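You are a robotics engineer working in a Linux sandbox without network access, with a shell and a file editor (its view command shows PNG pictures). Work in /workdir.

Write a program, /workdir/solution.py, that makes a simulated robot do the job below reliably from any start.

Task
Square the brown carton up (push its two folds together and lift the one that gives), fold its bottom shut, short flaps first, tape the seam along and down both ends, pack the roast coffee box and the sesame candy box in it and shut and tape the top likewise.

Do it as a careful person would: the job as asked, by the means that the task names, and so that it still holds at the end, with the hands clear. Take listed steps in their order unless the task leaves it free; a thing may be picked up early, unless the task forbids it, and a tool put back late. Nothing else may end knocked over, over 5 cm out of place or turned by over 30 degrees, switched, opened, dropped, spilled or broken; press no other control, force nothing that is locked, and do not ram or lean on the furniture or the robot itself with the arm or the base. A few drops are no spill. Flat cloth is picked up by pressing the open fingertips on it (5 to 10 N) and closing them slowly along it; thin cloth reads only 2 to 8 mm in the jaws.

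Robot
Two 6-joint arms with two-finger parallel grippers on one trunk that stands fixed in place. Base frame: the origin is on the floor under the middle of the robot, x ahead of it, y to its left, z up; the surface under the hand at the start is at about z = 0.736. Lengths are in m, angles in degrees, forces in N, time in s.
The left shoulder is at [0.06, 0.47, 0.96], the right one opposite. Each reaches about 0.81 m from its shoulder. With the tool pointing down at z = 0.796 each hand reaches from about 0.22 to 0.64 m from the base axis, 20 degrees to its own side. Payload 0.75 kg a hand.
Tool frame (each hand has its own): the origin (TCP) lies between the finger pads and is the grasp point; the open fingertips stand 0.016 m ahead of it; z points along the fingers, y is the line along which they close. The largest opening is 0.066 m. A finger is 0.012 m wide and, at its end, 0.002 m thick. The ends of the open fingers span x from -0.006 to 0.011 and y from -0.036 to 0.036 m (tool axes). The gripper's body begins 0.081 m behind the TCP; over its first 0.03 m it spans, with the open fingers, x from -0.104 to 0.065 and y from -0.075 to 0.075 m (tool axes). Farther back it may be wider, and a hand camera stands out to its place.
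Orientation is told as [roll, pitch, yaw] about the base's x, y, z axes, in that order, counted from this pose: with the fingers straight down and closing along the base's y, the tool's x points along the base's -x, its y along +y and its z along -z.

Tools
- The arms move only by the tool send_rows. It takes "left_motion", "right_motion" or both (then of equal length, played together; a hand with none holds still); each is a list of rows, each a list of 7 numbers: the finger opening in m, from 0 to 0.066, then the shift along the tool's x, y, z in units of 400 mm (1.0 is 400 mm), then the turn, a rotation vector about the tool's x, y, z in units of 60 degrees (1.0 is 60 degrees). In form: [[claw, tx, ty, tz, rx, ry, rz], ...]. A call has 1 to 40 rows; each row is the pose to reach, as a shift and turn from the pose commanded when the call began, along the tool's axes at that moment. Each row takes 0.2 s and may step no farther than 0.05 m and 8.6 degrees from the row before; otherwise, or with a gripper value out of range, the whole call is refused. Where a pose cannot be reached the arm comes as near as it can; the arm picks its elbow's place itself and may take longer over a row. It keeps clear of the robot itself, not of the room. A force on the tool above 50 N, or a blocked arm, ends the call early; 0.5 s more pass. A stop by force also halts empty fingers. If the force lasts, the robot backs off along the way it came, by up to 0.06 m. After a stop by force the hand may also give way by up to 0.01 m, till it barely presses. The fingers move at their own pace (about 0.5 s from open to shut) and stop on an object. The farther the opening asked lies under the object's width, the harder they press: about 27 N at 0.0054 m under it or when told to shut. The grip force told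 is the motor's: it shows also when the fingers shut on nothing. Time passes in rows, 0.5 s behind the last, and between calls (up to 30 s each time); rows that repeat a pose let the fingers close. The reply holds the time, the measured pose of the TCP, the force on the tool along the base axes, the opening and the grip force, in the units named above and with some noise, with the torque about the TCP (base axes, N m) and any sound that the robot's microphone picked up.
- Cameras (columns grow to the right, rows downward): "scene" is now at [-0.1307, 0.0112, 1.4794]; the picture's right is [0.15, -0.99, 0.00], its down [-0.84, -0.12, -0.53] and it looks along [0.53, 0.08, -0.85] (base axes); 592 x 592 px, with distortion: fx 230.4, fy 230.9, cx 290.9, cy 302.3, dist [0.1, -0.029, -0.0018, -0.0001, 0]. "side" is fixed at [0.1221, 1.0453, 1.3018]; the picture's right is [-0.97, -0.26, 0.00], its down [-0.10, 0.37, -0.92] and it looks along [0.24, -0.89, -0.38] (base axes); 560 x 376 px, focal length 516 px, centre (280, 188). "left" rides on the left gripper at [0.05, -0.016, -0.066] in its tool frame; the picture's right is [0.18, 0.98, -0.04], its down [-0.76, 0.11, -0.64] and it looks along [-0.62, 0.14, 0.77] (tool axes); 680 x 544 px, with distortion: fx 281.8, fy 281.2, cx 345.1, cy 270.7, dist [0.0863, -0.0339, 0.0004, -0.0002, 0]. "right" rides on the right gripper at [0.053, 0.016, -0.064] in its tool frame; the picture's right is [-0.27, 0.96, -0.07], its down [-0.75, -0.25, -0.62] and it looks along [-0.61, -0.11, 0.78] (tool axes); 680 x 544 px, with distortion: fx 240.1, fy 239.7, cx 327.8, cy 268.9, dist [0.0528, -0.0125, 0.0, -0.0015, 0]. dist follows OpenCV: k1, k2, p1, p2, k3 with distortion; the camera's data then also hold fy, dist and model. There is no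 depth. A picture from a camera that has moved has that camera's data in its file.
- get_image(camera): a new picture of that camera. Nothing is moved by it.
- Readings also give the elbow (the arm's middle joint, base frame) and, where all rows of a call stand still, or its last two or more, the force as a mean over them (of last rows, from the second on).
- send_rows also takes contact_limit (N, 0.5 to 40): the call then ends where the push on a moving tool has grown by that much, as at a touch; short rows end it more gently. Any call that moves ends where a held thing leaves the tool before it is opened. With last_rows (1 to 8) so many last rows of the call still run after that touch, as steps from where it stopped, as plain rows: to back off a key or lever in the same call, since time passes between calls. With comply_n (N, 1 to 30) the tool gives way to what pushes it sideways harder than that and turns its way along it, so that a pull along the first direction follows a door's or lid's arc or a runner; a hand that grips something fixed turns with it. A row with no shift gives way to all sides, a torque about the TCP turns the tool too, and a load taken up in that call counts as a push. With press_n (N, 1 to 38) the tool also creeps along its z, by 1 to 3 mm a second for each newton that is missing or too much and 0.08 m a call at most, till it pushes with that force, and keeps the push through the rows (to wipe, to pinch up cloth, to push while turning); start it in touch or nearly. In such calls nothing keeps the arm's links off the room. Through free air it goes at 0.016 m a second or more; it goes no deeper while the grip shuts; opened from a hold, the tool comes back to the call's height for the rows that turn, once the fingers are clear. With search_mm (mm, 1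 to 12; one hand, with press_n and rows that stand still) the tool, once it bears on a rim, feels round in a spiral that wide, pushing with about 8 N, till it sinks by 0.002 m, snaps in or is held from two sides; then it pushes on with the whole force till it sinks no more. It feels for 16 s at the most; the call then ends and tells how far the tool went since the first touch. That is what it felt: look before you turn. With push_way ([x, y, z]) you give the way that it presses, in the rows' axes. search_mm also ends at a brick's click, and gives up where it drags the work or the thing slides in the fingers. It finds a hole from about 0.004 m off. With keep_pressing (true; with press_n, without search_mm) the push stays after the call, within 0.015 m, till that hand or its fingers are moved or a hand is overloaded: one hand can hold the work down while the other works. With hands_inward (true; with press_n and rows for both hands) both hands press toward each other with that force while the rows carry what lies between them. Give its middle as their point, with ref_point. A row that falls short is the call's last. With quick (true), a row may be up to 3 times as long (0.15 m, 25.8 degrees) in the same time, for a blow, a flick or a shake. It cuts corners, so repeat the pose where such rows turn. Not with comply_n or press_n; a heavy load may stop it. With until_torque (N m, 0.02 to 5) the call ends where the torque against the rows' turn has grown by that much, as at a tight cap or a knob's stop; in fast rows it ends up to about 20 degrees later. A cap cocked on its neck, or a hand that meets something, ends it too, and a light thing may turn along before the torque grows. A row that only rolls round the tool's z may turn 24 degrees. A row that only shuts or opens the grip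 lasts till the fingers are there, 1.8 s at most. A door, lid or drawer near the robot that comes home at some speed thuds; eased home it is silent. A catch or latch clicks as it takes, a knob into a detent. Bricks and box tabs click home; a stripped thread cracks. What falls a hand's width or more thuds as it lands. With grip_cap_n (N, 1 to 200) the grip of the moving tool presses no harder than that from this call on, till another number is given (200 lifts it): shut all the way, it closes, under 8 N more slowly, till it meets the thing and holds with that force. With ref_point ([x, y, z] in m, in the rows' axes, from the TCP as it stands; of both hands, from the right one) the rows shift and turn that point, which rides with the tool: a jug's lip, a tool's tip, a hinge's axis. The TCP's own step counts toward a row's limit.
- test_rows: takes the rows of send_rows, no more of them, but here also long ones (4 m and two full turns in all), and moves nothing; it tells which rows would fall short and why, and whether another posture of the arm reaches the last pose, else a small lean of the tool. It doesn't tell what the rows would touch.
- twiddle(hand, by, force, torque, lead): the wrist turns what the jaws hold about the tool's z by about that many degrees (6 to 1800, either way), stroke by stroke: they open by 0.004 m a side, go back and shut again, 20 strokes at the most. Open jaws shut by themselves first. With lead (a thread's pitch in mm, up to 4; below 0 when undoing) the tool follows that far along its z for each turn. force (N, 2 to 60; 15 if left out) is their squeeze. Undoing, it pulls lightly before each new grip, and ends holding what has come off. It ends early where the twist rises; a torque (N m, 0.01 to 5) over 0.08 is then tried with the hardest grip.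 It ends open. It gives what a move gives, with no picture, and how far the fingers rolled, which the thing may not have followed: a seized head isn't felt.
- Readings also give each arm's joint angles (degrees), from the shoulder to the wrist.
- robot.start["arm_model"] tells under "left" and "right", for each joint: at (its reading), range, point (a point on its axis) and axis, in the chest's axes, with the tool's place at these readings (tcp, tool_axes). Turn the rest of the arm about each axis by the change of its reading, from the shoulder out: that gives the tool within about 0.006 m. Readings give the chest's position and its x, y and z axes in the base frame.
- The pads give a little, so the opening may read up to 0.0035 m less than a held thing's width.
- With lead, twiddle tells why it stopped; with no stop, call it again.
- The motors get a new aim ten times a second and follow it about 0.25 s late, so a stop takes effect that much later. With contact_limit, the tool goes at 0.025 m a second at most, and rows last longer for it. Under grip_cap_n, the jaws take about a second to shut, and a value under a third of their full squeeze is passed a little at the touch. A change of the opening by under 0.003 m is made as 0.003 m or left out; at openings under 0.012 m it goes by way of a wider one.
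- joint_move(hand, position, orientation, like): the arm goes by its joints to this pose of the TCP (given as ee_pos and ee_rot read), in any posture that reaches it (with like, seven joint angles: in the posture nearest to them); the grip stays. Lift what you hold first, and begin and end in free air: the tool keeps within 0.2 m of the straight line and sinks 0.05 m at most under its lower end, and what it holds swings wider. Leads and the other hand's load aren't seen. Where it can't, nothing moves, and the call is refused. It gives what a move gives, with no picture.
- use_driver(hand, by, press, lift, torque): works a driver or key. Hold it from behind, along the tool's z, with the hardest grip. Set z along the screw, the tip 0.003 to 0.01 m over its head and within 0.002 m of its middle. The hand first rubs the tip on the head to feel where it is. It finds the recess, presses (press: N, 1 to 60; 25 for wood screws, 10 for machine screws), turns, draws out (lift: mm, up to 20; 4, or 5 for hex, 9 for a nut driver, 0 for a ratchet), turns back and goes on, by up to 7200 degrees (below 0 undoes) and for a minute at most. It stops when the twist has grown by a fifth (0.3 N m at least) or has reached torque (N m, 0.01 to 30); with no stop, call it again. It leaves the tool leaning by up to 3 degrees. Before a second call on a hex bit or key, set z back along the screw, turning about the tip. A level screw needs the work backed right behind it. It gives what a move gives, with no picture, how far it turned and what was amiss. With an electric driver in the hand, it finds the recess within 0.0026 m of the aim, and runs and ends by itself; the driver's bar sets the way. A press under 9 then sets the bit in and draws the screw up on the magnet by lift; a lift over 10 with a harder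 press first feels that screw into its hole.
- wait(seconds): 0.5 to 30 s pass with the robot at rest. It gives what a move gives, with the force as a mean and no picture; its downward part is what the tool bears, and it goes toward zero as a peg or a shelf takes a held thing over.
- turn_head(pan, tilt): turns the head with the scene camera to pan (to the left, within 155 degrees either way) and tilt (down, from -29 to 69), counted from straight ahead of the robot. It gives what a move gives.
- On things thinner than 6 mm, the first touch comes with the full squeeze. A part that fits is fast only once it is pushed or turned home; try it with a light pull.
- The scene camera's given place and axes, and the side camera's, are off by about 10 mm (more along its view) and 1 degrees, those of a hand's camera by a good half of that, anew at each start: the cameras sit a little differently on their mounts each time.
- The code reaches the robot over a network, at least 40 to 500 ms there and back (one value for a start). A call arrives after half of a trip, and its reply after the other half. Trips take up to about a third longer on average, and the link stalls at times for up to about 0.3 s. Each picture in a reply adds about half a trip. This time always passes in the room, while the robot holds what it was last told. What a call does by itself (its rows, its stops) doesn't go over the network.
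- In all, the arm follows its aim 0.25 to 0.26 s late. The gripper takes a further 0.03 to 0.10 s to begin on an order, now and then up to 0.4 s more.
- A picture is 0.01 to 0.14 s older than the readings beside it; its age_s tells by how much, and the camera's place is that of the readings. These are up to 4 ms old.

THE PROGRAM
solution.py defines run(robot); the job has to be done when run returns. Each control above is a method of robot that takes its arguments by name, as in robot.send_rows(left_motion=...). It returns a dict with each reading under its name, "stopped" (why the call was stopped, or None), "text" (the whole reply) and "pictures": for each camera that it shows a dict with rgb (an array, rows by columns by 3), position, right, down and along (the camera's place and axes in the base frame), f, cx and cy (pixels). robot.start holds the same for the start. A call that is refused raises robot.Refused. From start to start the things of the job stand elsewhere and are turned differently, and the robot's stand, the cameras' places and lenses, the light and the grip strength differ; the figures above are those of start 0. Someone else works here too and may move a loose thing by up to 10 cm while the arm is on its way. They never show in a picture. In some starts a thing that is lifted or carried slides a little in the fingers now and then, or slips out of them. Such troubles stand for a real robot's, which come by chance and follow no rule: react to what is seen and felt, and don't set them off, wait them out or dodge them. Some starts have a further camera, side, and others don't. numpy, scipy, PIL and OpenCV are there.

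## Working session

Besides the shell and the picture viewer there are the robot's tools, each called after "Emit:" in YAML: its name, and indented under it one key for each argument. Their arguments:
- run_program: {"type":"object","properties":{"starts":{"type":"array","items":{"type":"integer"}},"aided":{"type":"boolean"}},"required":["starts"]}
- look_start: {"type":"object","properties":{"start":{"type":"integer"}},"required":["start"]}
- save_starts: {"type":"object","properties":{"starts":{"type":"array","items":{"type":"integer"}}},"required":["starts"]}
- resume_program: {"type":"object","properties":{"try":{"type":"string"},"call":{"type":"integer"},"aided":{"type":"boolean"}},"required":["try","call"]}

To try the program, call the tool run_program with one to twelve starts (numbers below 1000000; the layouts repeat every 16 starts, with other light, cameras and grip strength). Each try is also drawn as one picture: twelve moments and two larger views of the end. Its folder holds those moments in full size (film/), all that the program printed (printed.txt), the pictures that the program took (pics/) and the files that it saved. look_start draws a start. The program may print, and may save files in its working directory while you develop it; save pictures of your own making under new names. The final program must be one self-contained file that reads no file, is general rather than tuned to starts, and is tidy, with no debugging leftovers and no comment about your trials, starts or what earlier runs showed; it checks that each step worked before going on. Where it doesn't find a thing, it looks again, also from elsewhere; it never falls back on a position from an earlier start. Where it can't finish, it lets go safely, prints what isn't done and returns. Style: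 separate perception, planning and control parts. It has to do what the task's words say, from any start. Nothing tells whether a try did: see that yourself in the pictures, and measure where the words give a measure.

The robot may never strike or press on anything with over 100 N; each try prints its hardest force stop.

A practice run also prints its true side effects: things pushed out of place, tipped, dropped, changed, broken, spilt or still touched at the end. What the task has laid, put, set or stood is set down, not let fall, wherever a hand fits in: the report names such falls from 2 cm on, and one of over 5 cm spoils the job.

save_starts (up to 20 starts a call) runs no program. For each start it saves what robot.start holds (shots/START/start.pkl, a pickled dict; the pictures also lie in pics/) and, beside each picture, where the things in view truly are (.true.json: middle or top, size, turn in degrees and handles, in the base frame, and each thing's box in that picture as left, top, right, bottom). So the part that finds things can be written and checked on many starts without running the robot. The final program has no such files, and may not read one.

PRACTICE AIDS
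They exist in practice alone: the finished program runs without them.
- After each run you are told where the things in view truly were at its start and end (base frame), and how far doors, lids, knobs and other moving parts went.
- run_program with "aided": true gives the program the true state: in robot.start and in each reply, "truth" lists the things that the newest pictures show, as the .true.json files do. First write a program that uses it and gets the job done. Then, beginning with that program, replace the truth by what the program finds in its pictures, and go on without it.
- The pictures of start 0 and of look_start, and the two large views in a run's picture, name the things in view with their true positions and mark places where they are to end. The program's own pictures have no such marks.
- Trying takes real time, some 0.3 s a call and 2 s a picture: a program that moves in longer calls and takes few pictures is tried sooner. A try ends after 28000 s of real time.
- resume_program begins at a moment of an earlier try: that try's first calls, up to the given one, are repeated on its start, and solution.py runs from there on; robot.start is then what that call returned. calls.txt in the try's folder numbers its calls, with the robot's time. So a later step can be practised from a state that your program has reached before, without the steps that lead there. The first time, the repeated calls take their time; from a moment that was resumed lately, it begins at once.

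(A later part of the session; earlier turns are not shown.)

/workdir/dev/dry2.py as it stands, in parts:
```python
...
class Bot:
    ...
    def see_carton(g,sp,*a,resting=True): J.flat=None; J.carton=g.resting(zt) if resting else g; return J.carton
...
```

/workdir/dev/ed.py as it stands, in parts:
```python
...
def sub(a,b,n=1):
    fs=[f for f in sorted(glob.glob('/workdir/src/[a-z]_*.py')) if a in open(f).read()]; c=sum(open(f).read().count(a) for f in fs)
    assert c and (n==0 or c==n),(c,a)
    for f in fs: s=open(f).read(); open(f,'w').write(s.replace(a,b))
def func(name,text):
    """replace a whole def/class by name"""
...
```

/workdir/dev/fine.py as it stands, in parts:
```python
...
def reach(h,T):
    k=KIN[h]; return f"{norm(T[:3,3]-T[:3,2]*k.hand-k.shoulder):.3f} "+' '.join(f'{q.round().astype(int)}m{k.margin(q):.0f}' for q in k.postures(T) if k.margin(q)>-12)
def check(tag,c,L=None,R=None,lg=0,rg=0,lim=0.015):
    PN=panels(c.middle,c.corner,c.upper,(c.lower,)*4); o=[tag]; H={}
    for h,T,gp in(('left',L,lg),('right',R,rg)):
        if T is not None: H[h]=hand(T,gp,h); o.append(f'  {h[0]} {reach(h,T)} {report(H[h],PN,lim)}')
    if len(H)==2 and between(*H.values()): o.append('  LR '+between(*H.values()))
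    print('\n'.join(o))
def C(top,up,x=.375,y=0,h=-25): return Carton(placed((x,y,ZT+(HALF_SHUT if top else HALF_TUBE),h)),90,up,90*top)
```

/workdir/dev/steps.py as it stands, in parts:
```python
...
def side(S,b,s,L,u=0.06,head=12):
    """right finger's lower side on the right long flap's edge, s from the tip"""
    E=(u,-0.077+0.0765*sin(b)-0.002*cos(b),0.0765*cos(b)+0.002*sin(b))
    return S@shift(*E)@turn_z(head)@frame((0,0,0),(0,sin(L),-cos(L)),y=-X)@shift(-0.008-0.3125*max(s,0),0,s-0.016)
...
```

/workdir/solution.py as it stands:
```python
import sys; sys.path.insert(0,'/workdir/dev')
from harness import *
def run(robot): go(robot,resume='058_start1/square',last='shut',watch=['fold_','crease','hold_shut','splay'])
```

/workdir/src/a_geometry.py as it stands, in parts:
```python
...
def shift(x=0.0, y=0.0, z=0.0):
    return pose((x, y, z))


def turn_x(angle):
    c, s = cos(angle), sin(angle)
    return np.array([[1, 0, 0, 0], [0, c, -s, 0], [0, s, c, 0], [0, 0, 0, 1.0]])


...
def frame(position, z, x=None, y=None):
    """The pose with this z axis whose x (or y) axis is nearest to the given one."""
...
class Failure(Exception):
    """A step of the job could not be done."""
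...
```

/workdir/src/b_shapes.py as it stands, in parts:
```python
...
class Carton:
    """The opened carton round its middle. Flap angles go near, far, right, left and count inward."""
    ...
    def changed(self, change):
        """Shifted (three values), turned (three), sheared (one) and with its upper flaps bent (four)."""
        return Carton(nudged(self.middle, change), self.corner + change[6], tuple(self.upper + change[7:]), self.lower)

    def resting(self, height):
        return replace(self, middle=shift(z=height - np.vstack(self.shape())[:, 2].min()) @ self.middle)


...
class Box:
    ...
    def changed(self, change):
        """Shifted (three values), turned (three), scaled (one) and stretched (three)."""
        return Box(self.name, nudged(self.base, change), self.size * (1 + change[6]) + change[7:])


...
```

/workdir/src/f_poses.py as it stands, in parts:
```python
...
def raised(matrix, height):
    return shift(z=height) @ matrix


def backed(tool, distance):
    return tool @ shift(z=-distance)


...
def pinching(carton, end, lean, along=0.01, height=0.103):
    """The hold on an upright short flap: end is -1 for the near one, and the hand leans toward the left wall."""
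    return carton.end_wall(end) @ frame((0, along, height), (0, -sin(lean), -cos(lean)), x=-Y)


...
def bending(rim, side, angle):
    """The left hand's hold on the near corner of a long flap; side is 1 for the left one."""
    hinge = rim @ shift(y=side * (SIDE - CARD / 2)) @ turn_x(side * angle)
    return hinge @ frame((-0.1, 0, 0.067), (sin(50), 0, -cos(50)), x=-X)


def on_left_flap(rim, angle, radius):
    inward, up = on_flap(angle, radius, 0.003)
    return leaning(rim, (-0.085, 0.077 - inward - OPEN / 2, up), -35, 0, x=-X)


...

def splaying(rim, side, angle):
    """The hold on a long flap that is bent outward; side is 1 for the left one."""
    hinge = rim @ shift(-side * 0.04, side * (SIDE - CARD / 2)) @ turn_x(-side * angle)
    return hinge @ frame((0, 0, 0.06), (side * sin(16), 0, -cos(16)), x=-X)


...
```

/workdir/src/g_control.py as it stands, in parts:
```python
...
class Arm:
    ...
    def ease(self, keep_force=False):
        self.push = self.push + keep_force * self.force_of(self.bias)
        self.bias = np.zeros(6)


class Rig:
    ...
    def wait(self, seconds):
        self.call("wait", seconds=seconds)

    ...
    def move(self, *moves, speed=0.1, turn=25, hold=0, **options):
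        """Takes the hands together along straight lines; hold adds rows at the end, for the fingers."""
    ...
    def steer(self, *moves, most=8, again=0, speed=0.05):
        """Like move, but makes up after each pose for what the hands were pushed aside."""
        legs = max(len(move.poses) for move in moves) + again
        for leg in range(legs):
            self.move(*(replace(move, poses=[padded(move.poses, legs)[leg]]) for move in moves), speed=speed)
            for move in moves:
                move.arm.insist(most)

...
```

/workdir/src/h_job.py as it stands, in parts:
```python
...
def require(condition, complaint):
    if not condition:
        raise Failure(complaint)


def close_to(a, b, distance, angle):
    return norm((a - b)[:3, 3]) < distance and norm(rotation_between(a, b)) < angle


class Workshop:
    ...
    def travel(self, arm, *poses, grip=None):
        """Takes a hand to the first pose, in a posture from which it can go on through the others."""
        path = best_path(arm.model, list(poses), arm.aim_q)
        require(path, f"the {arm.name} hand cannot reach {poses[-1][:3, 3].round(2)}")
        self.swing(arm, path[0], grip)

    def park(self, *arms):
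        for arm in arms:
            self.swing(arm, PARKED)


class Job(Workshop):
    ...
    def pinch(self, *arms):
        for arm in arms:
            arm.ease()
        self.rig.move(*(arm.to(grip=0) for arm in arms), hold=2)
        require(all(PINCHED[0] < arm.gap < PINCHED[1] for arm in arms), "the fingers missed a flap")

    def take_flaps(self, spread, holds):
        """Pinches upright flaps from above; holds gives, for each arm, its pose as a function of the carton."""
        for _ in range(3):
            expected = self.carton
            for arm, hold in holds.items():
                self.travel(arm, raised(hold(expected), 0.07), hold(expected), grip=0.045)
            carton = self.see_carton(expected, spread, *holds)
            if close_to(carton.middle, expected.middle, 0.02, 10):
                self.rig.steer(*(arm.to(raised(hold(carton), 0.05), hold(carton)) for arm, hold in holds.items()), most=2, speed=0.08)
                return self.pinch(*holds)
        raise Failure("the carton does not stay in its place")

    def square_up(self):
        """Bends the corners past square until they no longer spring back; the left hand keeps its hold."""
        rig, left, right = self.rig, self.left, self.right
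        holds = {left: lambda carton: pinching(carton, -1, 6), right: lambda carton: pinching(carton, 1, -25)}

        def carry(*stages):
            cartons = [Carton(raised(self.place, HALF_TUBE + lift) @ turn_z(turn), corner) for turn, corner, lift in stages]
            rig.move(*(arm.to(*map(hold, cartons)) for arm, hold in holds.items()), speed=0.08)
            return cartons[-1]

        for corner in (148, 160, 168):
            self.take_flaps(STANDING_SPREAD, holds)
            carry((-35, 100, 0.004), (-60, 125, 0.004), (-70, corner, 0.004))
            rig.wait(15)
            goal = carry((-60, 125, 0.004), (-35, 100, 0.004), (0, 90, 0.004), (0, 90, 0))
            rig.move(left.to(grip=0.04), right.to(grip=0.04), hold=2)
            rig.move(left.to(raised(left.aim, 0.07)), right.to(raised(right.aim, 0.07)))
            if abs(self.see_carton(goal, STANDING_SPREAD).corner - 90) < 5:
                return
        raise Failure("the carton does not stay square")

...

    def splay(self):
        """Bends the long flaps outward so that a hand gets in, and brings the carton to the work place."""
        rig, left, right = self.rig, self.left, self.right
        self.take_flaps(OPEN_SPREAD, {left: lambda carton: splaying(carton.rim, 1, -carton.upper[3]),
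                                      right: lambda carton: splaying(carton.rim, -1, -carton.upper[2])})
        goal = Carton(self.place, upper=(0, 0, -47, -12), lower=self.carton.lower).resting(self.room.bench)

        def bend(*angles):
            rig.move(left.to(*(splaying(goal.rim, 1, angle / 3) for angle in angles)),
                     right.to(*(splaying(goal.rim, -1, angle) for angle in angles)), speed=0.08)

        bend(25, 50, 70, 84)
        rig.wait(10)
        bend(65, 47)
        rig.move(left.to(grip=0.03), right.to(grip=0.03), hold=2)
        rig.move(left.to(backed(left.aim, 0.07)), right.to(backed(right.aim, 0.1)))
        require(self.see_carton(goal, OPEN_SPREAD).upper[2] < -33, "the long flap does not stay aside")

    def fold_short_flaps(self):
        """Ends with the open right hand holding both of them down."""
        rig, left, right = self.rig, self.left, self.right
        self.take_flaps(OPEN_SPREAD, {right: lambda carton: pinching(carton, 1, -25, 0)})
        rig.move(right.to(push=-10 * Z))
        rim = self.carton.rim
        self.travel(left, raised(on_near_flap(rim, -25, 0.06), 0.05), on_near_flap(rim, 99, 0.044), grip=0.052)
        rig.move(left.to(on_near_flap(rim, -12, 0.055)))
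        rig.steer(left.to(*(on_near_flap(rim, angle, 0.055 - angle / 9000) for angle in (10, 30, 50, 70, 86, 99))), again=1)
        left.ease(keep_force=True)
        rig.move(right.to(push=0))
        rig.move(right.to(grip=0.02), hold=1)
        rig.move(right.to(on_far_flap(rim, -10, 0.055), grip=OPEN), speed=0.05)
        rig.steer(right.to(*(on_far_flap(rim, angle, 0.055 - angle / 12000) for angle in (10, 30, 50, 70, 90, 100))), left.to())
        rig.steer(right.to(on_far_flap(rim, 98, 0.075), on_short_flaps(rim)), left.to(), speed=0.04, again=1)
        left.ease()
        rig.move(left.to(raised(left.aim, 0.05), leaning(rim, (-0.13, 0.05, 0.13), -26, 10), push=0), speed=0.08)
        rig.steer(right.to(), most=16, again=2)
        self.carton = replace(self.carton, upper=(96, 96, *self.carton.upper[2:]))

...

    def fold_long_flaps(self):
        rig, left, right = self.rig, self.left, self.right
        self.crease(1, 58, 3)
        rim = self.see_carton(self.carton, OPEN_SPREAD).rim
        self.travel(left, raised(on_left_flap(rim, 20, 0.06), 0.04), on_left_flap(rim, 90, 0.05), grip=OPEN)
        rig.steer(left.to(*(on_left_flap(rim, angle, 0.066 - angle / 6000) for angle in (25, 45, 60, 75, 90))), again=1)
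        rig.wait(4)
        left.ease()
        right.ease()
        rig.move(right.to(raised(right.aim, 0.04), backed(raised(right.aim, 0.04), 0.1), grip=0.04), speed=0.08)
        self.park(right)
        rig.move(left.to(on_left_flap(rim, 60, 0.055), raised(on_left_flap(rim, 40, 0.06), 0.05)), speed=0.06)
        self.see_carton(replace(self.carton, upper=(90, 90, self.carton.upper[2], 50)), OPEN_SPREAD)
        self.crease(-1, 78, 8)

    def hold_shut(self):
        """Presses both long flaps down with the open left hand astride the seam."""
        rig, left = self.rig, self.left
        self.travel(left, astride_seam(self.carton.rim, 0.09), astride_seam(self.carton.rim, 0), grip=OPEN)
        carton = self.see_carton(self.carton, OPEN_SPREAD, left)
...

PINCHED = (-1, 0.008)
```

```bash
cd /workdir; cat dev/harness.py dev/mk.sh dev/lg.sh dev/lib.py dev/ed.py dev/fine.py dev/dry2.py
```

```text
"""dev harness: runs Job steps with logging, pickles state at step boundaries"""
from lib import *
import lib,os,re,traceback
K=int(re.search(r'start(\d+)',os.getcwd()).group(1)) if 'start' in os.getcwd() else 0
G=dict(n=0,A=None,truth={},t=0,seen=0,reply=None); LOG=None
def log(*a,show=False):
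    s=' '.join(str(x) for x in a); LOG.write(s+'\n'); LOG.flush()
    if show: print(s)
def where():
    return '<'.join(f'{f.name}:{f.lineno}' for f in [f for f in traceback.extract_stack() if '_job' in f.filename and f.name not in('<lambda>','attempt')][::-1][:3])
class Proxy:
    def __init__(s,robot): s.r=robot; s.start=robot.start; s.Refused=robot.Refused
    def __getattr__(s,name):
        def f(**k):
            try: r=getattr(s.r,name)(**k)
            except s.r.Refused as e: G['n']+=REFUSED_COUNTS; log('REFUSED',name,where(),e,show=True); raise
            G['n']+=1; G['t']=r.get('time_s',G['t'])
            if name=='get_image':
                if k['camera']=='scene': G['truth']={}
                G['truth'].update({t['name']:t for t in r.get('truth') or []})
            else: G['reply']=r
            if r.get('stopped') or 'out of reach' in r['text']: log('STOP',G['n'],where(),r['text'][:260].replace('\n',' '),show=True)
            if r.get('heard'): log('  heard',G['n'],r['heard'])
            return r
        return f
REFUSED_COUNTS=0
def mine(p): return apply(G['A'],p) if G['A'] is not None else np.array(p)
def align(base):
    T=G['truth']; t=T.get('brown carton')
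    if not t: return
    c=np.array(t['centre'])-0.002*Z; yaw=t['yaw']; w=T.get('brown carton back wall')
    if w: d=np.array(w['pivot'])-c; yaw=atan2(d[1],d[0])
    G['A']=base@inverse(placed((*c,yaw))); log('align',(base[:3,3]-c)*1e3,round(heading(G['A']),2))
def mm(v): return np.round(np.asarray(v)*1e3).astype(int)
def angles(): return ' '.join(''.join(w[0] for w in n.split()[2:])+f"={t['now']:.0f}" for n,t in sorted(G['truth'].items()) if 'now' in t)
def compare(J,kind,r,a):
    T=G['truth']; dy=heading(G['A']) if G['A'] is not None else 0
    if kind=='see_flat':
        t=T.get('brown carton'); return [flat_shape(r)],f'{r[:3,3]} {heading(r):.1f}'+(f" err {mm(r[:3,3]+.002*Z-mine(t['centre']))} {wrap(heading(r)-t['yaw']-dy):.1f}" if t else '')
    if kind=='see_box':
        t=T.get(r.name); return [r.shape()],f'{r.name[:6]} {r.base[:3,3]} {heading(r.base):.0f}'+(f" err {mm(r.base[:3,3]+r.size[2]/2*Z-mine(t['centre']))} {wrap(heading(r.base)-t['yaw']-dy,180):.1f} size {mm(r.size-t['size'])}" if t else '')
    if kind in('see_gun','see_held_gun'):
        if kind=='see_held_gun': r=J.right.pose@inverse(J.gun_grip)
        t=T.get('red tape gun'); s=f'{r[:3,3]} {heading(r):.0f}' if kind=='see_gun' else f'in hand {mm((J.gun_grip-GUN_GRIP)[:3,3])} {rotation_between(GUN_GRIP,J.gun_grip).round(1)}'
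        return [gun_shape(r)],s+(f" err {mm(apply(r,(0,0,.029))-mine(t['centre']))} handle {mm(apply(r,(-.094,-.017,.029))-mine(t['handles'][0]))}" if t else '')
    S=r.shape(); C=np.array([s.mean(0) for s in S]); E=[]
    for n,t in T.items():
        if n.startswith('brown') and 'centre' in t and (n.endswith('wall') or n=='brown carton'): d=C[::3]-mine(t['centre']); E.append(str(mm(d[norm(d).argmin()])))
    return [S],f'{r.middle[:3,3]} h{heading(r.middle):.1f} tilt{acos(abs(r.middle[2,2])):.0f} c{r.corner:.0f} {np.round(r.upper).astype(int)} err {"".join(E)} | {angles()}'
def hook():
    look=Sight.look
    def look2(s,*a): G['views']=v=look(s,*a); return v
    Sight.look=look2
    def wrap_see(cls,kind):
        f=getattr(cls,kind)
        def g(J,*a,**k):
            LAST.clear(); t0=time.process_time(); r=None
            try: r=f(J,*a,**k); shapes,s=compare(J,kind,r,a); return r
            except Failure as e:
                shapes,s=compare(J,kind,a[0],a) if kind=='see_carton' else ([],''); s=f'FAILED ({e}) guess '+s; raise
            finally:
                if 's' in locals():
                    log(f"{G['n']} {kind} [{where()}] {s} sup {[round(x.support,2) for x in LAST]} {time.process_time()-t0:.1f}s",show=SHOW)
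                    sheet([draw(v,shapes,3 if i==0 else 1,60) for i,v in enumerate(G['views'])],len(G['views']),520,460,f"v{G['n']:03d}_{kind[4:]}.png")
                    pickle.dump(dict(views=[slim(v) for v in G['views']],things=J.things(dict(see_box=a and a[0],see_gun='gun',see_held_gun='gun').get(kind,'carton')),args=[x for x in a if not isinstance(x,Arm)],k=k,bench=J.room.bench,truth=G['truth'],A=G['A'],result=r,tools=[x.pose for x in J.rig.arms]),open(f"v{G['n']:03d}_{kind[4:]}.pkl",'wb'))
        setattr(cls,kind,g)
    for kind in('see_flat','see_carton','see_box','see_gun','see_held_gun'): wrap_see(Job if kind in Job.__dict__ else Workshop,kind)
    play=Rig.play
    def play2(R,tracks,**o):
        try: play(R,tracks,**o)
        finally:
            r=G['reply']; log(f"  {G['n']} {G['t']:.0f}s [{where()}]",' | '.join(f"{a.name[0]} {mm(a.pose[:3,3])} lag{mm(a.lag)} F{np.round(r[a.name+'_ft_force']).astype(int)} g{a.gap*1e3:.1f}" for a in tracks))
        if any(w in where() for w in WATCH): R.picture('scene'); t=G['truth'].get('brown carton'); log('     ',t and (mm(mine(t['centre'])),t['yaw'],t['tilt']),angles())
    Rig.play=play2
    init=View.__init__
    def init2(v,p,c,w=None): v.src=(p,w); init(v,p,c,w)
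    View.__init__=init2
def slim(v): return (v.src,v.camera,np.packbits(v.hidden))
def fat(s):
    v=View(s[0][0],s[1],s[0][1]); v.hidden=np.unpackbits(s[2])[:v.hidden.size].reshape(v.hidden.shape); return v
SHOW=False; WATCH=[]
def go(robot,resume=None,last=None,watch=(),show=False,extra=None):
    global LOG,SHOW
    LOG=open('log.txt','w'); SHOW=show; WATCH[:]=watch; hook(); P=Proxy(robot); done=None
    if resume:
        J,g,done=pickle.load(open(f'/workdir/runs/{resume}.pkl','rb')); G.update(g); J.rig.robot=P
        log('resumed dq',[np.abs(np.delete(robot.start[a.name+'_joint angles'],2)-a.q).max() for a in J.rig.arms] if 'left_ee_pos' in robot.start else '',show=True)
    else:
        J=Job(P); G['truth']={t['name']:t for t in robot.start.get('truth') or []}
    steps=J.steps(); names=[n for n,_ in steps]
    for n,f in steps[names.index(done)+1 if done else 0:] if last!=done or not done else []:
        log('==',n)
        try: f()
        except Exception as e:
            log('FAIL',n,repr(e),G['n'],traceback.format_exc() if not isinstance(e,Failure) else [f.lineno for f in traceback.extract_tb(e.__traceback__) if '_job' in f.filename],show=True); return
        if G['A'] is None: align(J.flat)
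        J.rig.wait(0.5); J.rig.robot=None; pickle.dump((J,{k:G[k] for k in('n','A','t')},n),open(f'{n}.pkl','wb')); J.rig.robot=P
        log(f"done {n}: call {G['n']} t={G['t']:.0f}",show=True)
        if n==last: break
    if extra: extra(J)
#!/bin/bash
# usage: mk.sh "resume='056_start1/cal',last='room'"
cat > /workdir/solution.py <<EOT
import sys; sys.path.insert(0,'/workdir/dev')
from harness import *
def run(robot): go(robot,$1)
EOT
#!/bin/bash
# compact log: lg.sh run [from] [to] ; drops flaps of the lower end
f=$(ls -d /workdir/runs/$1_*)/log.txt
grep -v "swing" $f | sed -n "/${2:-.}/,/${3:-NEVER}/p" | sed -E "s/ [a-z]${D:-t}f=-?[0-9]+//g; s/ (bw|rw)=-?[0-9]+//g; s/array//; s/<[a-z_]+:[0-9]+<[a-z_]+:/<</; s/\[ +/[/g; s/ +/ /g; s/fold_//g; s/_flaps//g" | awk '{ if ($0 ~ /^ (\(\(|None)/) printf " ;%s", $0; else printf "\n%s", $0 } END {print ""}' | cut -c1-260
"""loads src/* into one namespace, with true file names in tracebacks"""
import glob as _g,pickle,json,sys,time
for _f in sorted(_g.glob('/workdir/src/[a-z]_*.py')): exec(compile(open(_f).read(),_f,'exec'))
np.set_printoptions(precision=3,suppress=True,linewidth=200)
def truth(k):
    return {t['name']:t for j in(k%16,k%16+16) for f in sorted(_g.glob(f'/workdir/shots/{j}/pics/*.true.json')) for t in json.load(open(f))['things']}
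def start(k): return pickle.load(open(f'/workdir/shots/{k}/start.pkl','rb'))
def draw(view,shapes,zoom=3,pad=25,box=None):
    im=cv2.resize((view.rgb[...,::-1]*170).clip(0,255).astype(np.uint8),None,fx=zoom,fy=zoom,interpolation=cv2.INTER_CUBIC); A=[]
    for solids in shapes:
        m,n=view.outline(solids); P=view.project(marked_points(solids,m)); A.append(P); e=view.edges(solids,2.5)
        for p in P: cv2.circle(im,tuple(((p+.5)*zoom).astype(int).tolist()),1,(255,0,0),-1)
        for p in e.pixels: cv2.circle(im,tuple(((p+.5)*zoom).astype(int).tolist()),1,(0,255,0),-1)
    A=np.vstack(A+[np.zeros((0,2))])
    if box is None and not len(A): return im
    x0,y0,x1,y1=(np.array(box if box is not None else np.r_[A.min(0)-pad,A.max(0)+pad]).clip(0)*zoom).astype(int); return im[y0:y1,x0:x1]
def sheet(T,cols,w,h,out='/tmp/m.png',names=None):
    R=[]
    for i,t in enumerate(T):
        s=min(w/t.shape[1],h/t.shape[0]); t=cv2.resize(t,(max(1,int(t.shape[1]*s)),max(1,int(t.shape[0]*s))),interpolation=cv2.INTER_AREA); t=np.pad(t,((0,h-t.shape[0]),(0,w-t.shape[1]),(0,0)))
        if names: cv2.putText(t,str(names[i]),(3,14),0,.5,(0,0,255))
        R.append(t)
    while len(R)%cols: R.append(R[0]*0)
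    cv2.imwrite(out,np.vstack([np.hstack(R[i:i+cols]) for i in range(0,len(R),cols)]))
_fit=fit; LAST=[]
def fit(*a,**k):
    r=_fit(*a,**k); LAST.append(r); return r
def old(run,name):
    p=pickle.load(open(f'/workdir/runs/{run:03d}_start1/shot_{name}.pkl','rb')); v=View(p,told_camera(p)); v.hide(np.zeros((0,4))); v.truth={t['name']:t for t in p['truth']}; return v
import glob
def sub(a,b,n=1):
    fs=[f for f in sorted(glob.glob('/workdir/src/[a-z]_*.py')) if a in open(f).read()]; c=sum(open(f).read().count(a) for f in fs)
    assert c and (n==0 or c==n),(c,a)
    for f in fs: s=open(f).read(); open(f,'w').write(s.replace(a,b))
def func(name,text):
    """replace a whole def/class by name"""
    import re
    hits=[]
    for f in sorted(glob.glob('/workdir/src/[a-z]_*.py')):
        L=open(f).read().split('\n')
        hits+=[(f,i) for i,l in enumerate(L) if re.match(r'\s*(def|class) '+name+r'\b',l) and len(l)-len(l.lstrip())<=4]
    assert len(hits)==1,(name,hits)
    f,i=hits[0]; L=open(f).read().split('\n'); ind=len(L[i])-len(L[i].lstrip()); j=i+1
    while j<len(L) and (not L[j].strip() or len(L[j])-len(L[j].lstrip())>ind): j+=1
    if text:
        while not L[j-1].strip(): j-=1
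    open(f,'w').write('\n'.join(L[:i]+(text.strip('\n').split('\n') if text else [])+L[j:]))
"""design-time clearance model on top of src"""
from lib import *
from scipy.spatial import cKDTree
_s=open('/workdir/dev/coll.py').read(); exec(_s[_s.index('def boxpts'):_s.index('_S=pickle')])
_S=start(1); KIN={h:Kinematics(h,_S) for h in HANDS}; ZT=0.7427
def reach(h,T):
    k=KIN[h]; return f"{norm(T[:3,3]-T[:3,2]*k.hand-k.shoulder):.3f} "+' '.join(f'{q.round().astype(int)}m{k.margin(q):.0f}' for q in k.postures(T) if k.margin(q)>-12)
def check(tag,c,L=None,R=None,lg=0,rg=0,lim=0.015):
    PN=panels(c.middle,c.corner,c.upper,(c.lower,)*4); o=[tag]; H={}
    for h,T,gp in(('left',L,lg),('right',R,rg)):
        if T is not None: H[h]=hand(T,gp,h); o.append(f'  {h[0]} {reach(h,T)} {report(H[h],PN,lim)}')
    if len(H)==2 and between(*H.values()): o.append('  LR '+between(*H.values()))
    print('\n'.join(o))
def C(top,up,x=.375,y=0,h=-25): return Carton(placed((x,y,ZT+(HALF_SHUT if top else HALF_TUBE),h)),90,up,90*top)
"""kinematic dry run with ideal perception"""
from lib import *
import lib,traceback
class Bot:
    class Refused(Exception): pass
def dry(k,place=None,quiet=False,gun=None,first='make room',last=None):
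    t=truth(k); Bot.start=s=start(k); J=Job(Bot); R=J.rig; zt=t['roast coffee box']['foot_top_z'][0]; st=dict(rows=0,calls=0,step='',w={})
    def warn(kind,val):
        f=[f for f in traceback.extract_stack() if 'h_job' in f.filename]; key=(st['step'],kind,f[0].lineno if f[0].name!='<lambda>' else f[1].lineno); st['w'][key]=min(val,st['w'].get(key,9))
    def send(orders,**o):
        st['calls']+=1; st['rows']+=max(map(len,orders.values()))
        for rows in zip(*orders.values()):
            for a,(T,g) in zip(orders,rows):
                if norm((T-a.sent)[:3,3])>.05 or norm(rotation_between(T,a.sent))>8.6: warn('step',0)
                a.sent=T; a.grip=g; q=a.told.nearest(T,a.__dict__.get('cq',a.q))
                if q is None or a.told.margin(q)<0: warn('reach'+a.name[0],0); continue
                a.cq=q; S=arm_spheres(a.told.links(q),g)[:-7]; d=(cuboid_distances(S[:,:3],[Room.DECK])-S[:,3]).min()
                if d<0: warn('deck'+a.name[0],d)
        for a in orders: a.q=a.aim_q; a.gap=a.grip or (J.boxes[st['box']].size[1] if o.get('grip_cap_n') and not J.held_box else a.gap if J.held_box else .022 if 'gun' in st['step'] else .002)
        A,B=(a.spheres(a.q) for a in R.arms); d=(norm(A[:,None,:3]-B[:,:3])-A[:,3:]-B[:,3]).min()
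        if d<-.012: warn('arms',d)
        if J.room:
          for a in orders:
            S=a.spheres(a.q); d=(cuboid_distances(S[8:30,:3],J.things('carton')+[Room.DECK-9])-S[8:30,3]).min()
            if d<-.002 and st['step'][:3] not in('gun','bac'): warn('thing'+a.name[0],d)
    R.send=send; R.wait=lambda s:None
    def see_box(n,*a): st['box']=n; return J.boxes[n]
    def see_carton(g,sp,*a,resting=True): J.flat=None; J.carton=g.resting(zt) if resting else g; return J.carton
    J.see_flat=lambda *a:J.flat; J.see_box=see_box; J.see_gun=lambda *a:J.gun; J.see_carton=see_carton; J.see_held_gun=lambda:None; J.check_seal=lambda:None; R.listen=lambda:'rip snap'
    drag=J.drag
    def dr(h,a,b): drag(h,a,b); J.flat=b
    J.drag=dr
    p=s['pictures']['scene']; v=View(p,told_camera(p)); v.hide(np.vstack([a.spheres(a.q) for a in R.arms])); J.flat=find_flat_carton([v],zt); J.survey(v,zt)
    if gun is not None: J.gun=placed((*gun[:2],zt,gun[2]))
    J.survey=lambda *a:None; J.sight.look=lambda:[v]; R.play({a:[(PARKED,OPEN,np.zeros(3))] for a in R.arms})
    cp=lib.choose_place
    if place: lib.choose_place=lambda *a:placed((*place,zt,WORK_HEADING))
    t0=time.time(); res='ok'; rows={}
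    for n,f in J.steps()[1:]:
        st['step']=n; r0=st['rows']
        try: f()
        except Failure as e: res=f'FAIL {n} {e} {[f.lineno for f in traceback.extract_tb(e.__traceback__) if "h_job" in f.filename]}'; break
        rows[n]=st['rows']-r0
        if n==last: break
    lib.choose_place=cp
    print(k,J.place[:2,3],res,f"{st['calls']}c {st['rows']}r {time.time()-t0:.0f}s",' '.join(f'{a}:{b}@{c}={v*1e3:.0f}' for (a,b,c),v in st['w'].items()),flush=True); return J,rows
if __name__=='__main__':
    for k in sys.argv[1:]: J,rows=dry(int(k))
    print(rows)
```

```bash
cd /workdir; dev/lg.sh 060 | tail -50; ls runs/060_start1
```

```text
235 see_carton [take:319<short:369] [0.377 0.001 0.869] h-24.5 tilt0 c87 [-1 4 -46 -8] err [3 -2 1][3 -3 1][3 -2 1][3 -2 1] | bbf=-10 fbf=-47 lbf=-0 lw=88 rbf=-0 sup [0.9] 0.4s
 236 315s [take:321<short:369] r [479 -47 1024] lag[0 2 -2] F[9 9 2] g45.3 ; (([339, -65, 868]), -25.0, 90) bbf=-10 fbf=-47 lbf=-0 lw=88 rbf=-0
 238 316s [take:321<short:369] r [480 -45 976] lag[-1 0 -3] F[1 2 2] g45.3 ; (([339, -65, 868]), -25.0, 90) bbf=-10 fbf=-47 lbf=-0 lw=88 rbf=-0
 240 318s [pinch:310<<369] r [479 -46 971] lag[-1 1 1] F[2 1 2] g2.4 ; (([343, -67, 869]), -25.0, 90) bbf=-10 fbf=-47 lbf=-0 lw=88 rbf=-1
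 242 319s [short:370] r [479 -46 971] lag[-1 1 1] F[2 4 8] g2.4 ; (([344, -67, 868]), -25.0, 90) bbf=-10 fbf=-47 lbf=-0 lw=88 rbf=-0 ; (([344, -67, 868]), -25.0, 90) bbf=-10 fbf=-47 lbf=-0 lw=88 rbf=-0
 246 324s [short:373] l [242 86 971] lag[1 1 0] F[0 -2 3] g52.5 ; (([344, -67, 868]), -25.0, 90) bbf=-10 fbf=-47 lbf=-0 lw=88 rbf=-0
 248 325s [short:374] l [259 76 972] lag[3 3 0] F[-4 6 0] g52.2 ; (([344, -68, 869]), -25.0, 90) bbf=-10 fbf=-47 lbf=4 lw=87 rbf=0
 250 326s [short:374] l [273 68 967] lag[5 3 -3] F[-7 6 3] g51.9 ; (([348, -72, 869]), -25.0, 90) bbf=-10 fbf=-47 lbf=14 lw=87 rbf=1
 252 327s [short:374] l [284 66 952] lag[5 0 0] F[-8 7 4] g51.6 ; (([356, -78, 868]), -26.0, 90) bbf=-10 fbf=-47 lbf=19 lw=86 rbf=2
 254 329s [short:374] l [296 61 939] lag[-1 2 -3] F[-6 1 7] g52.2 ; (([357, -77, 868]), -26.0, 90) bbf=-10 fbf=-47 lbf=51 lw=86 rbf=2
 256 330s [short:374] l [301 60 929] lag[-4 2 -5] F[-2 -3 9] g52.8 ; (([357, -76, 868]), -27.0, 90) bbf=-10 fbf=-47 lbf=75 lw=87 rbf=2
 258 331s [short:374] l [302 64 917] lag[-6 -1 -3] F[1 -4 9] g53.1 ; (([357, -75, 868]), -27.0, 90) bbf=-10 fbf=-47 lbf=100 lw=88 rbf=1
 260 332s [short:374] l [300 66 912] lag[-4 -3 2] F[1 -2 8] g53.1 ; (([356, -74, 868]), -27.0, 90) bbf=-10 fbf=-47 lbf=110 lw=88 rbf=1
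 262 333s [short:376] r [484 -50 976] lag[-5 5 -4] F[3 2 -2] g2.4 ; (([351, -69, 871]), -26.0, 90) bbf=-10 fbf=-47 lbf=112 lw=88 rbf=-1
 264 334s [short:377] r [483 -48 977] lag[-4 3 -5] F[0 1 -2] g20.4 ; (([350, -68, 868]), -26.0, 90) bbf=-10 fbf=-47 lbf=111 lw=88 rbf=-1
 266 336s [short:378] r [457 -45 986] lag[0 1 -1] F[-8 -7 -2] g66.0 ; (([350, -68, 868]), -26.0, 90) bbf=-10 fbf=-47 lbf=111 lw=88 rbf=-1
 268 337s [short:379] r [446 -40 991] lag[-3 3 0] F[-8 -8 -3] g66.0 | l [298 68 908] lag[-2 -5 6] F[0 2 2] g52.5 ; (([340, -64, 868]), -27.0, 90) bbf=-10 fbf=-47 lbf=108 lw=87 rbf=2
 270 339s [short:379] r [440 -36 992] lag[-8 5 -3] F[0 -4 0] g66.0 | l [294 66 908] lag[2 -3 6] F[-3 2 -1] g51.6 ; (([335, -64, 868]), -26.0, 90) bbf=-10 fbf=-47 lbf=108 lw=87 rbf=8
 272 340s [short:379] r [433 -35 982] lag[-12 9 -2] F[5 -2 5] g66.0 | l [292 65 909] lag[4 -2 5] F[-4 4 1] g50.4 ; (([334, -64, 868]), -26.0, 90) bbf=-10 fbf=-47 lbf=108 lw=87 rbf=23
 274 341s [short:379] r [420 -30 969] lag[-6 7 -5] F[13 3 4] g66.0 | l [291 64 909] lag[6 -1 5] F[-4 5 -3] g50.7 ; (([333, -65, 868]), -26.0, 90) bbf=-10 fbf=-47 lbf=107 lw=87 rbf=52
 276 342s [short:379] r [398 -12 960] lag[14 -11 -12] F[4 0 5] g66.0 | l [292 63 910] lag[4 0 4] F[-4 2 -3] g50.4 ; (([334, -65, 868]), -26.0, 90) bbf=-10 fbf=-47 lbf=106 lw=87 rbf=78
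 278 344s [short:379] r [399 -13 927] lag[14 -10 13] F[-2 -1 3] g65.7 | l [300 63 914] lag[-4 0 0] F[-2 1 0] g53.4 ; (([341, -68, 868]), -26.0, 90) bbf=-10 fbf=-47 lbf=101 lw=88 rbf=110
 280 345s [short:380] r [390 -12 940] lag[-2 1 -3] F[8 7 2] g66.0 | l [300 63 914] lag[-4 0 0] F[1 -2 -1] g50.7 ; (([342, -68, 868]), -26.0, 90) bbf=-10 fbf=-47 lbf=100 lw=89 rbf=97
 282 347s [short:380] r [357 -9 912] lag[3 0 1] F[6 7 2] g66.0 | l [299 63 915] lag[-3 0 -1] F[1 -2 0] g50.7 ; (([342, -68, 868]), -26.0, 90) bbf=-10 fbf=-47 lbf=100 lw=89 rbf=101
 284 348s [short:380] r [356 -10 911] lag[4 1 2] F[-2 -1 -1] g65.7 | l [298 64 914] lag[-2 -1 0] F[1 1 0] g50.7 ; (([342, -69, 868]), -27.0, 90) bbf=-10 fbf=-47 lbf=100 lw=90 rbf=101
 286 351s [short:382] l [276 107 1065] lag[0 1 -2] F[-1 -1 -3] g50.4 ; (([342, -69, 868]), -27.0, 90) bbf=-10 fbf=-47 lbf=96 lw=90 rbf=100
 288 352s [short:383] r [358 -9 914] lag[2 -1 0] F[1 3 1] g66.0 ; (([343, -68, 868]), -27.0, 90) bbf=-10 fbf=-47 lbf=96 lw=90 rbf=100
 290 352s [short:383] r [358 -8 915] lag[2 -1 -1] F[-3 -3 0] g65.7 ; (([344, -68, 868]), -27.0, 90) bbf=-10 fbf=-47 lbf=94 lw=90 rbf=99
 292 353s [short:383] r [358 -8 915] lag[2 -1 -1] F[-1 0 0] g65.7 ; (([344, -68, 868]), -27.0, 90) bbf=-10 fbf=-47 lbf=94 lw=90 rbf=99
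done short: call 294 t=355
== long ; (([344, -68, 868]), -27.0, 90) bbf=-10 fbf=-47 lbf=94 lw=90 rbf=99
299 see_carton [crease:391<long:404] [0.381 0.001 0.869] h-26.1 tilt0 c88 [96 96 -47 -9] err [0 1 1][5 -1 1][2 0 1][2 -1 1] | bbf=-10 fbf=-47 lbf=94 lw=90 rbf=99 sup [0.87] 0.4s
 300 360s [crease:393<long:404] l [305 139 1012] lag[-1 1 0] F[-2 5 -1] g45.3 ; (([344, -68, 868]), -27.0, 90) bbf=-10 fbf=-47 lbf=94 lw=90 rbf=99
 302 362s [crease:393<long:404] l [330 122 986] lag[0 1 0] F[-2 4 1] g45.3 ; (([344, -68, 868]), -27.0, 90) bbf=-10 fbf=-47 lbf=94 lw=90 rbf=99
 304 363s [pinch:310<<404] l [331 122 986] lag[-1 1 0] F[-2 4 0] g2.4 ; (([344, -68, 868]), -26.0, 90) bbf=-9 fbf=-47 lbf=94 lw=89 rbf=98
 306 367s [crease:395<long:404] l [302 62 958] lag[-2 1 -3] F[0 6 2] g2.4 ; (([345, -69, 868]), -26.0, 90) bbf=55 fbf=-47 lbf=94 lw=89 rbf=98
 309 372s [crease:397<long:404] l [308 79 976] lag[1 1 -1] F[2 -7 0] g2.4 ; (([346, -69, 868]), -26.0, 90) bbf=34 fbf=-47 lbf=94 lw=90 rbf=98
 311 374s [crease:398<long:404] l [307 79 975] lag[1 1 0] F[0 1 -1] g20.4 ; (([346, -69, 868]), -26.0, 90) bbf=29 fbf=-47 lbf=94 lw=90 rbf=98
 313 376s [crease:399<long:404] l [266 78 1002] lag[0 2 -1] F[0 0 -4] g20.4 ; (([346, -69, 868]), -26.0, 90) bbf=29 fbf=-47 lbf=94 lw=90 rbf=98
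316 see_carton [long:405] [0.381 -0.002 0.869] h-25.8 tilt0 c88 [96 97 -45 32] err [-1 -1 1][5 -4 1][2 -2 1][2 -4 1] | bbf=29 fbf=-47 lbf=94 lw=90 rbf=98 sup [0.88] 0.2s ; (([346, -69, 868]), -26.0, 90) bbf=29 fbf=-47 lbf=94 lw=90 rbf=98
 319 381s [long:407] l [308 58 991] lag[-1 -1 1] F[0 -1 2] g66.0 ; (([346, -69, 868]), -26.0, 90) bbf=29 fbf=-47 lbf=94 lw=90 rbf=98
 321 382s [long:407] l [304 43 983] lag[-4 0 -5] F[0 5 1] g66.0 ; (([345, -72, 868]), -24.0, 90) bbf=40 fbf=-47 lbf=94 lw=88 rbf=98
 323 383s [long:407] l [301 33 972] lag[-4 2 -7] F[2 3 6] g66.0 ; (([345, -74, 868]), -24.0, 90) bbf=52 fbf=-47 lbf=94 lw=87 rbf=98
 325 384s [long:407] l [298 34 952] lag[-3 -3 -1] F[5 -1 9] g66.0 ; (([345, -75, 868]), -24.0, 90) bbf=74 fbf=-47 lbf=94 lw=87 rbf=98
 327 386s [long:407] l [296 33 940] lag[-1 -1 -3] F[2 0 14] g66.0 ; (([345, -75, 868]), -24.0, 90) bbf=90 fbf=-47 lbf=94 lw=87 rbf=98
 329 386s [long:407] l [295 32 940] lag[0 0 -2] F[1 2 15] g66.0 ; (([344, -76, 868]), -24.0, 90) bbf=90 fbf=-47 lbf=94 lw=87 rbf=98
 332 394s [long:411] r [387 -45 1042] lag[0 -1 1] F[-8 -7 -4] g39.9 ; (([344, -77, 868]), -24.0, 90) bbf=90 fbf=-47 lbf=90 lw=88 rbf=90 ; (([344, -77, 868]), -24.0, 90) bbf=90 fbf=-47 lbf=90 lw=88 rbf=90
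 336 400s [long:413] l [301 45 1033] lag[0 0 -1] F[0 1 -4] g66.0 ; (([345, -79, 868]), -23.0, 90) bbf=51 fbf=-47 lbf=85 lw=88 rbf=89
339 see_carton [long:414] [0.378 -0.012 0.869] h-23.0 tilt0 c87 [90 90 -45 50] err [-1 -2 1][1 -1 1][2 -2 1][0 -3 1] | bbf=51 fbf=-47 lbf=85 lw=88 rbf=89 sup [0.94] 0.2s
FAIL long Failure('the left hand cannot reach [0.28 0.02 0.93]') 339 [415, 390, 97, 19]
calls.txt
film
film.png
log.txt
pics
printed.txt
short.pkl
solution.py
splay0.pkl
v213_carton.pkl
v213_carton.png
v230_carton.pkl
v230_carton.png
v235_carton.pkl
v235_carton.png
v299_carton.pkl
v299_carton.png
v316_carton.pkl
v316_carton.png
v339_carton.pkl
v339_carton.png
```

```bash
cd /workdir/dev; python3 - <<'EOF'
from fine import *
for (x,y,h) in ((.378,-.012,-23),(.375,0,-25)):
  for top in (0,1):
    print('---',x,y,h,top)
    for a in (-45,-20,0,20,40,60,78):
        c=C(top,(87,89,a,50),x,y,h)
        print(a,reach('left',bending(c.rim,-1,a)), '| back', reach('left',backed(bending(c.rim,-1,a),.06)) if a==-45 else '')
EOF
```

```text
--- 0.378 -0.012 -23 0
-45 0.590 [ 90  56  38 -62  95  44]m14 [  90   56   38  118  -95 -136]m10 | back 0.604 
-20 0.536 [ 87  36  67 -55  74  69]m34 [  87   36   67  125  -74 -111]m31 | back 
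0 0.483 [ 83  23  85 -54  55  86]m47 [ 83  23  85 126 -55 -94]m47 | back 
20 0.426 [ 78  14 102 -62  35 108]m56 [ 78  14 102 118 -35 -72]m56 | back 
40 0.371 [  73   10  116 -103   19  162]m13 [ 73  10 116  77 -19 -18]m60 | back 
60 0.327 [  68   12  126 -163   30 -126]m12 [ 68  12 126  17 -30  54]m52 | back 
78 0.307 [  65   20  130 -177   53 -101]m-2 [ 65  20 130   3 -53  79]m48 | back 
--- 0.378 -0.012 -23 1
-45 0.582 [ 90  60  44 -62  90  53]m10 [  90   60   44  118  -90 -127]m10 | back 0.593 [ 95  62  35 -61  98  50]m8 [  95   62   35  119  -98 -130]m7
-20 0.521 [ 87  41  73 -58  68  78]m29 [  87   41   73  122  -68 -102]m29 | back 
0 0.464 [ 83  29  91 -61  49  98]m41 [ 83  29  91 119 -49 -82]m41 | back 
20 0.407 [ 78  22 107 -80  31 130]m45 [ 78  22 107 100 -31 -50]m48 | back 
40 0.356 [  73   20  119 -132   26 -166]m9 [ 73  20 119  48 -26  14]m50 | back 
60 0.322 [  68   25  127 -168   43 -120]m7 [ 68  25 127  12 -43  60]m45 | back 
78 0.316 [  65   35  128 -177   65 -100]m-2 [ 65  35 128   3 -65  80]m35 | back 
--- 0.375 0 -25 0
-45 0.567 [ 91  48  53 -62  91  50]m22 [  91   48   53  118  -91 -130]m14 | back 0.580 [ 96  50  45 -62  98  47]m20 [  96   50   45  118  -98 -133]m7
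-20 0.515 [ 87  31  75 -56  71  71]m39 [  87   31   75  124  -71 -109]m34 | back 
0 0.463 [ 83  19  91 -55  53  87]m51 [ 83  19  91 125 -53 -93]m50 | back 
20 0.407 [ 78  11 107 -63  32 109]m59 [ 78  11 107 117 -32 -71]m58 | back 
40 0.354 [  72    7  120 -110   17  168]m7 [ 72   7 120  70 -17 -12]m58 | back 
60 0.312 [  66   10  129 -171   31 -120]m4 [ 66  10 129   9 -31  60]m49 | back 
78 0.292 [ 63  18 134 178  54 -98]m-3 [ 63  18 134  -2 -54  82]m44 | back 
--- 0.375 0 -25 1
-45 0.559 [ 91  54  57 -63  86  59]m16 [  91   54   57  117  -86 -121]m16 | back 0.569 [ 96  54  52 -61  93  56]m16 [  96   54   52  119  -93 -124]m12
-20 0.499 [ 87  37  80 -59  65  81]m33 [ 87  37  80 121 -65 -99]m33 | back 
0 0.444 [ 83  26  97 -64  46 100]m44 [ 83  26  97 116 -46 -80]m44 | back 
20 0.387 [ 78  19 112 -85  29 134]m41 [ 78  19 112  95 -29 -46]m51 | back 
40 0.338 [  72   18  123 -141   25 -160]m15 [ 72  18 123  39 -25  20]m52 | back 
60 0.306 [  66   23  130 -173   45 -117]m2 [ 66  23 130   7 -45  63]m47 | back 
78 0.301 [ 63  34 132 178  68 -99]m-3 [ 63  34 132  -2 -68  81]m36 | back 
```

```bash
cd /workdir/dev; python3 - <<'EOF'
from ed import *
func('bending','''
def by_corner(rim, side, angle):
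    """The left hand's hold on the near corner of a long flap; side is 1 for the left one."""
    hinge = rim @ shift(y=side * (SIDE - CARD / 2)) @ turn_x(side * angle)
    return hinge @ frame((-0.1, 0, 0.067), (sin(50), 0, -cos(50)), x=-X)


def by_edge(rim, side, angle):
    """The hold on the free edge of a long flap for the hand on that side."""
    hinge = rim @ shift(-side * 0.04, side * (SIDE - CARD / 2)) @ turn_x(side * angle)
    return hinge @ frame((0, 0, 0.06), (side * sin(16), 0, -cos(16)), x=-X)
''')
func('splaying','')
func('take_flaps','''
    def take_flaps(self, spread, ways):
        """Pinches flaps; ways gives, for each arm, the hold and the poses after it as a function of the carton."""
        for _ in range(3):
            expected = self.carton
            for arm, way in ways.items():
                self.travel(arm, backed(way(expected)[0], 0.065), *way(expected), grip=0.045)
            carton = self.see_carton(expected, spread, *ways)
            holds = {arm: way(carton)[0] for arm, way in ways.items()}
            if all(close_to(hold, ways[arm](expected)[0], 0.025, 15) for arm, hold in holds.items()):
                self.rig.steer(*(arm.to(backed(hold, 0.045), hold) for arm, hold in holds.items()), most=2, speed=0.08)
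                return self.pinch(*ways)
        raise Failure("the carton does not stay in its place")
''')
sub('''            self.take_flaps(STANDING_SPREAD, holds)
''','''            self.take_flaps(STANDING_SPREAD, {left: lambda carton: [holds[left](carton)],
                                              right: lambda carton: [holds[right](carton)]})
''')
func('splay','''
    def splay(self):
        """Bends the long flaps outward so that a hand gets in, and brings the carton to the work place."""
        rig, left, right = self.rig, self.left, self.right
        self.take_flaps(OPEN_SPREAD, {left: lambda carton: [by_edge(carton.rim, 1, carton.upper[3])],
                                      right: lambda carton: [by_edge(carton.rim, -1, carton.upper[2])]})
        goal = Carton(self.place, upper=(0, 0, -47, -12), lower=self.carton.lower).resting(self.room.bench)

        def bend(*angles):
            rig.move(left.to(*(by_edge(goal.rim, 1, -angle / 3) for angle in angles)),
                     right.to(*(by_edge(goal.rim, -1, -angle) for angle in angles)), speed=0.08)

        bend(25, 50, 70, 84)
        rig.wait(10)
        bend(65, 47)
        rig.move(left.to(grip=0.03), right.to(grip=0.03), hold=2)
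        rig.move(left.to(backed(left.aim, 0.07)), right.to(backed(right.aim, 0.1)))
        require(self.see_carton(goal, OPEN_SPREAD).upper[2] < -33, "the long flap does not stay aside")
''')
sub("{right: lambda carton: pinching(carton, 1, -25, 0)}","{right: lambda carton: [pinching(carton, 1, -25, 0)]}")
func('crease','''
    def crease(self, arm, hold, side, angle, rest, seconds):
        """Bends a long flap between the fingers, which puts no sideways load on the carton, and lets it spring back."""
        rig, index = self.rig, 2 + (side > 0)

        def way(carton):
            return [hold(carton.rim, side, each) for each in np.linspace(carton.upper[index], angle, 8)]

        self.take_flaps(OPEN_SPREAD, {arm: way})
        carton = self.carton
        rig.move(arm.to(*way(carton)))
        rig.wait(seconds)
        rig.move(arm.to(hold(carton.rim, side, (angle + rest) / 2), hold(carton.rim, side, rest)))
        rig.move(arm.to(grip=0.025), hold=2)
        rig.move(arm.to(backed(arm.aim, 0.055)))
        self.see_carton(carton.changed((rest - carton.upper[index]) * np.eye(11)[7 + index]), OPEN_SPREAD)
''')
func('fold_long_flaps','''
    def fold_long_flaps(self):
        rig, left, right = self.rig, self.left, self.right
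        self.crease(left, by_corner, 1, 58, 33, 3)
        rim = self.carton.rim
        self.travel(left, raised(on_left_flap(rim, 20, 0.06), 0.04), on_left_flap(rim, 90, 0.05), grip=OPEN)
        rig.steer(left.to(*(on_left_flap(rim, angle, 0.066 - angle / 6000) for angle in (25, 45, 60, 75, 90))), again=1)
        rig.wait(4)
        left.ease()
        right.ease()
        rig.move(right.to(raised(right.aim, 0.04), backed(raised(right.aim, 0.04), 0.1), grip=0.04), speed=0.08)
        self.park(right)
        rig.move(left.to(on_left_flap(rim, 60, 0.055), raised(on_left_flap(rim, 40, 0.06), 0.05)), speed=0.06)
        self.carton = replace(self.carton, upper=(88, 88, self.carton.upper[2], 50))
        self.park(left)
        self.crease(right, by_edge, -1, 5, -10, 2)
        self.park(right)
        self.crease(left, by_corner, -1, 78, 45, 8)
''')
sub("PINCHED = (-1, 0.008)","PINCHED = (0.0012, 0.008)")
EOF
python3 dry2.py 1; python3 - <<'EOF'
from fine import *
for top in (0,1):
  for a in (-47,-20,5):
    c=C(top,(87,89,a,50),.378,-.012,-23); check(f'{top} {a}',c,R=by_edge(c.rim,-1,a),rg=.004)
  for a in (-12,20,50,65,78):
    c=C(top,(87,89,a,50),.378,-.012,-23); check(f'{top} {a}',c,L=by_corner(c.rim,-1,a),lg=.004)
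EOF
```

```text
1 [0.375 0.   ] ok 371c 2437r 8s 
{'room': 112, 'open': 160, 'stand': 91, 'square': 58, 'splay0': 71, 'short': 100, 'long': 270, 'shut': 38, 'gun': 48, 'tape': 220, 'back': 64, 'check': 0, 'turn': 130, 'splay': 93, 'candy': 81, 'coffee': 89, 'short2': 115, 'long2': 265, 'shut2': 35, 'gun2': 48, 'tape2': 215, 'back2': 58, 'check2': 0, 'park': 62}
0 -47
  r 0.377 [ 31   7 114  62  47   7]m63 [  31    7  114 -118  -47 -173]m2 tip-Fup -0, fing-Fup 1
0 -20
  r 0.479 [38 17 87 25 68 51]m53 [  38   17   87 -155  -68 -129]m20 tip-Fup -0, fing-Fup 1
0 5
  r 0.574 [ 44  39  49  13 103  70]m23 [  44   39   49 -167 -103 -110]m2 tip-Fup -0, fing-Fup 1
0 -12
  l 0.516 [ 85  30  74 -54  67  75]m40 [  85   30   74  126  -67 -105]m38 tip-Fup -0, fing-Fup 1
0 20
  l 0.426 [ 78  14 102 -62  35 108]m56 [ 78  14 102 118 -35 -72]m56 tip-Fup -0, fing-Fup 1
0 50
  l 0.347 [  70   10  121 -140   21 -155]m20 [ 70  10 121  40 -21  25]m57 tip-Fup -0, fing-Fup 1, fing-Bup 1
0 65
  l 0.319 [  67   14  128 -169   36 -117]m6 [ 67  14 128  11 -36  63]m50 tip-Fup -0, fing-Lup 15, fing-Fup 1, fing-Bup 4
0 78
  l 0.307 [  65   20  130 -177   53 -101]m-2 [ 65  20 130   3 -53  79]m48 tip-L 11, tip-Lup 5, tip-Fup -0, fing-L 1, fing-Lup -0, fing-Fup 1, fing-Bup 2
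1 -47
  r 0.358 [ 31  16 119  75  41 -12]m54 [  31   16  119 -105  -41  168]m7 tip-Fup 0, fing-Fup 1
1 -20
  r 0.453 [38 22 95 28 57 44]m48 [  38   22   95 -152  -57 -136]m23 tip-Fup -0, fing-Fup 1
1 5
  r 0.551 [44 40 61 13 90 67]m30 [  44   40   61 -167  -90 -113]m8 tip-Fup -0, fing-Fup 1
1 -12
  l 0.499 [ 85  36  80 -58  61  86]m34 [ 85  36  80 122 -61 -94]m34 tip-Fup -0, fing-Fup 1
1 20
  l 0.407 [ 78  22 107 -80  31 130]m45 [ 78  22 107 100 -31 -50]m48 tip-Fup -0, fing-Fup 1
1 50
  l 0.336 [  70   21  124 -155   33 -138]m20 [ 70  21 124  25 -33  42]m49 tip-Fup 0, fing-Fup 1, fing-Bup 1
1 65
  l 0.318 [  67   27  128 -172   49 -113]m3 [ 67  27 128   8 -49  67]m43 tip-Fup -0, fing-Lup 15, fing-Fup 1, fing-Bup 4
1 78
  l 0.316 [  65   35  128 -177   65 -100]m-2 [ 65  35 128   3 -65  80]m35 tip-L 11, tip-Lup 5, tip-Fup -0, fing-L 1, fing-Lup -0, fing-Fup 1, fing-Bup 2
```

```bash
cd /workdir; dev/mk.sh "resume='060_start1/short',last='gun',watch=['crease','hold_shut'],show=False"
```

```text
(no output)
```

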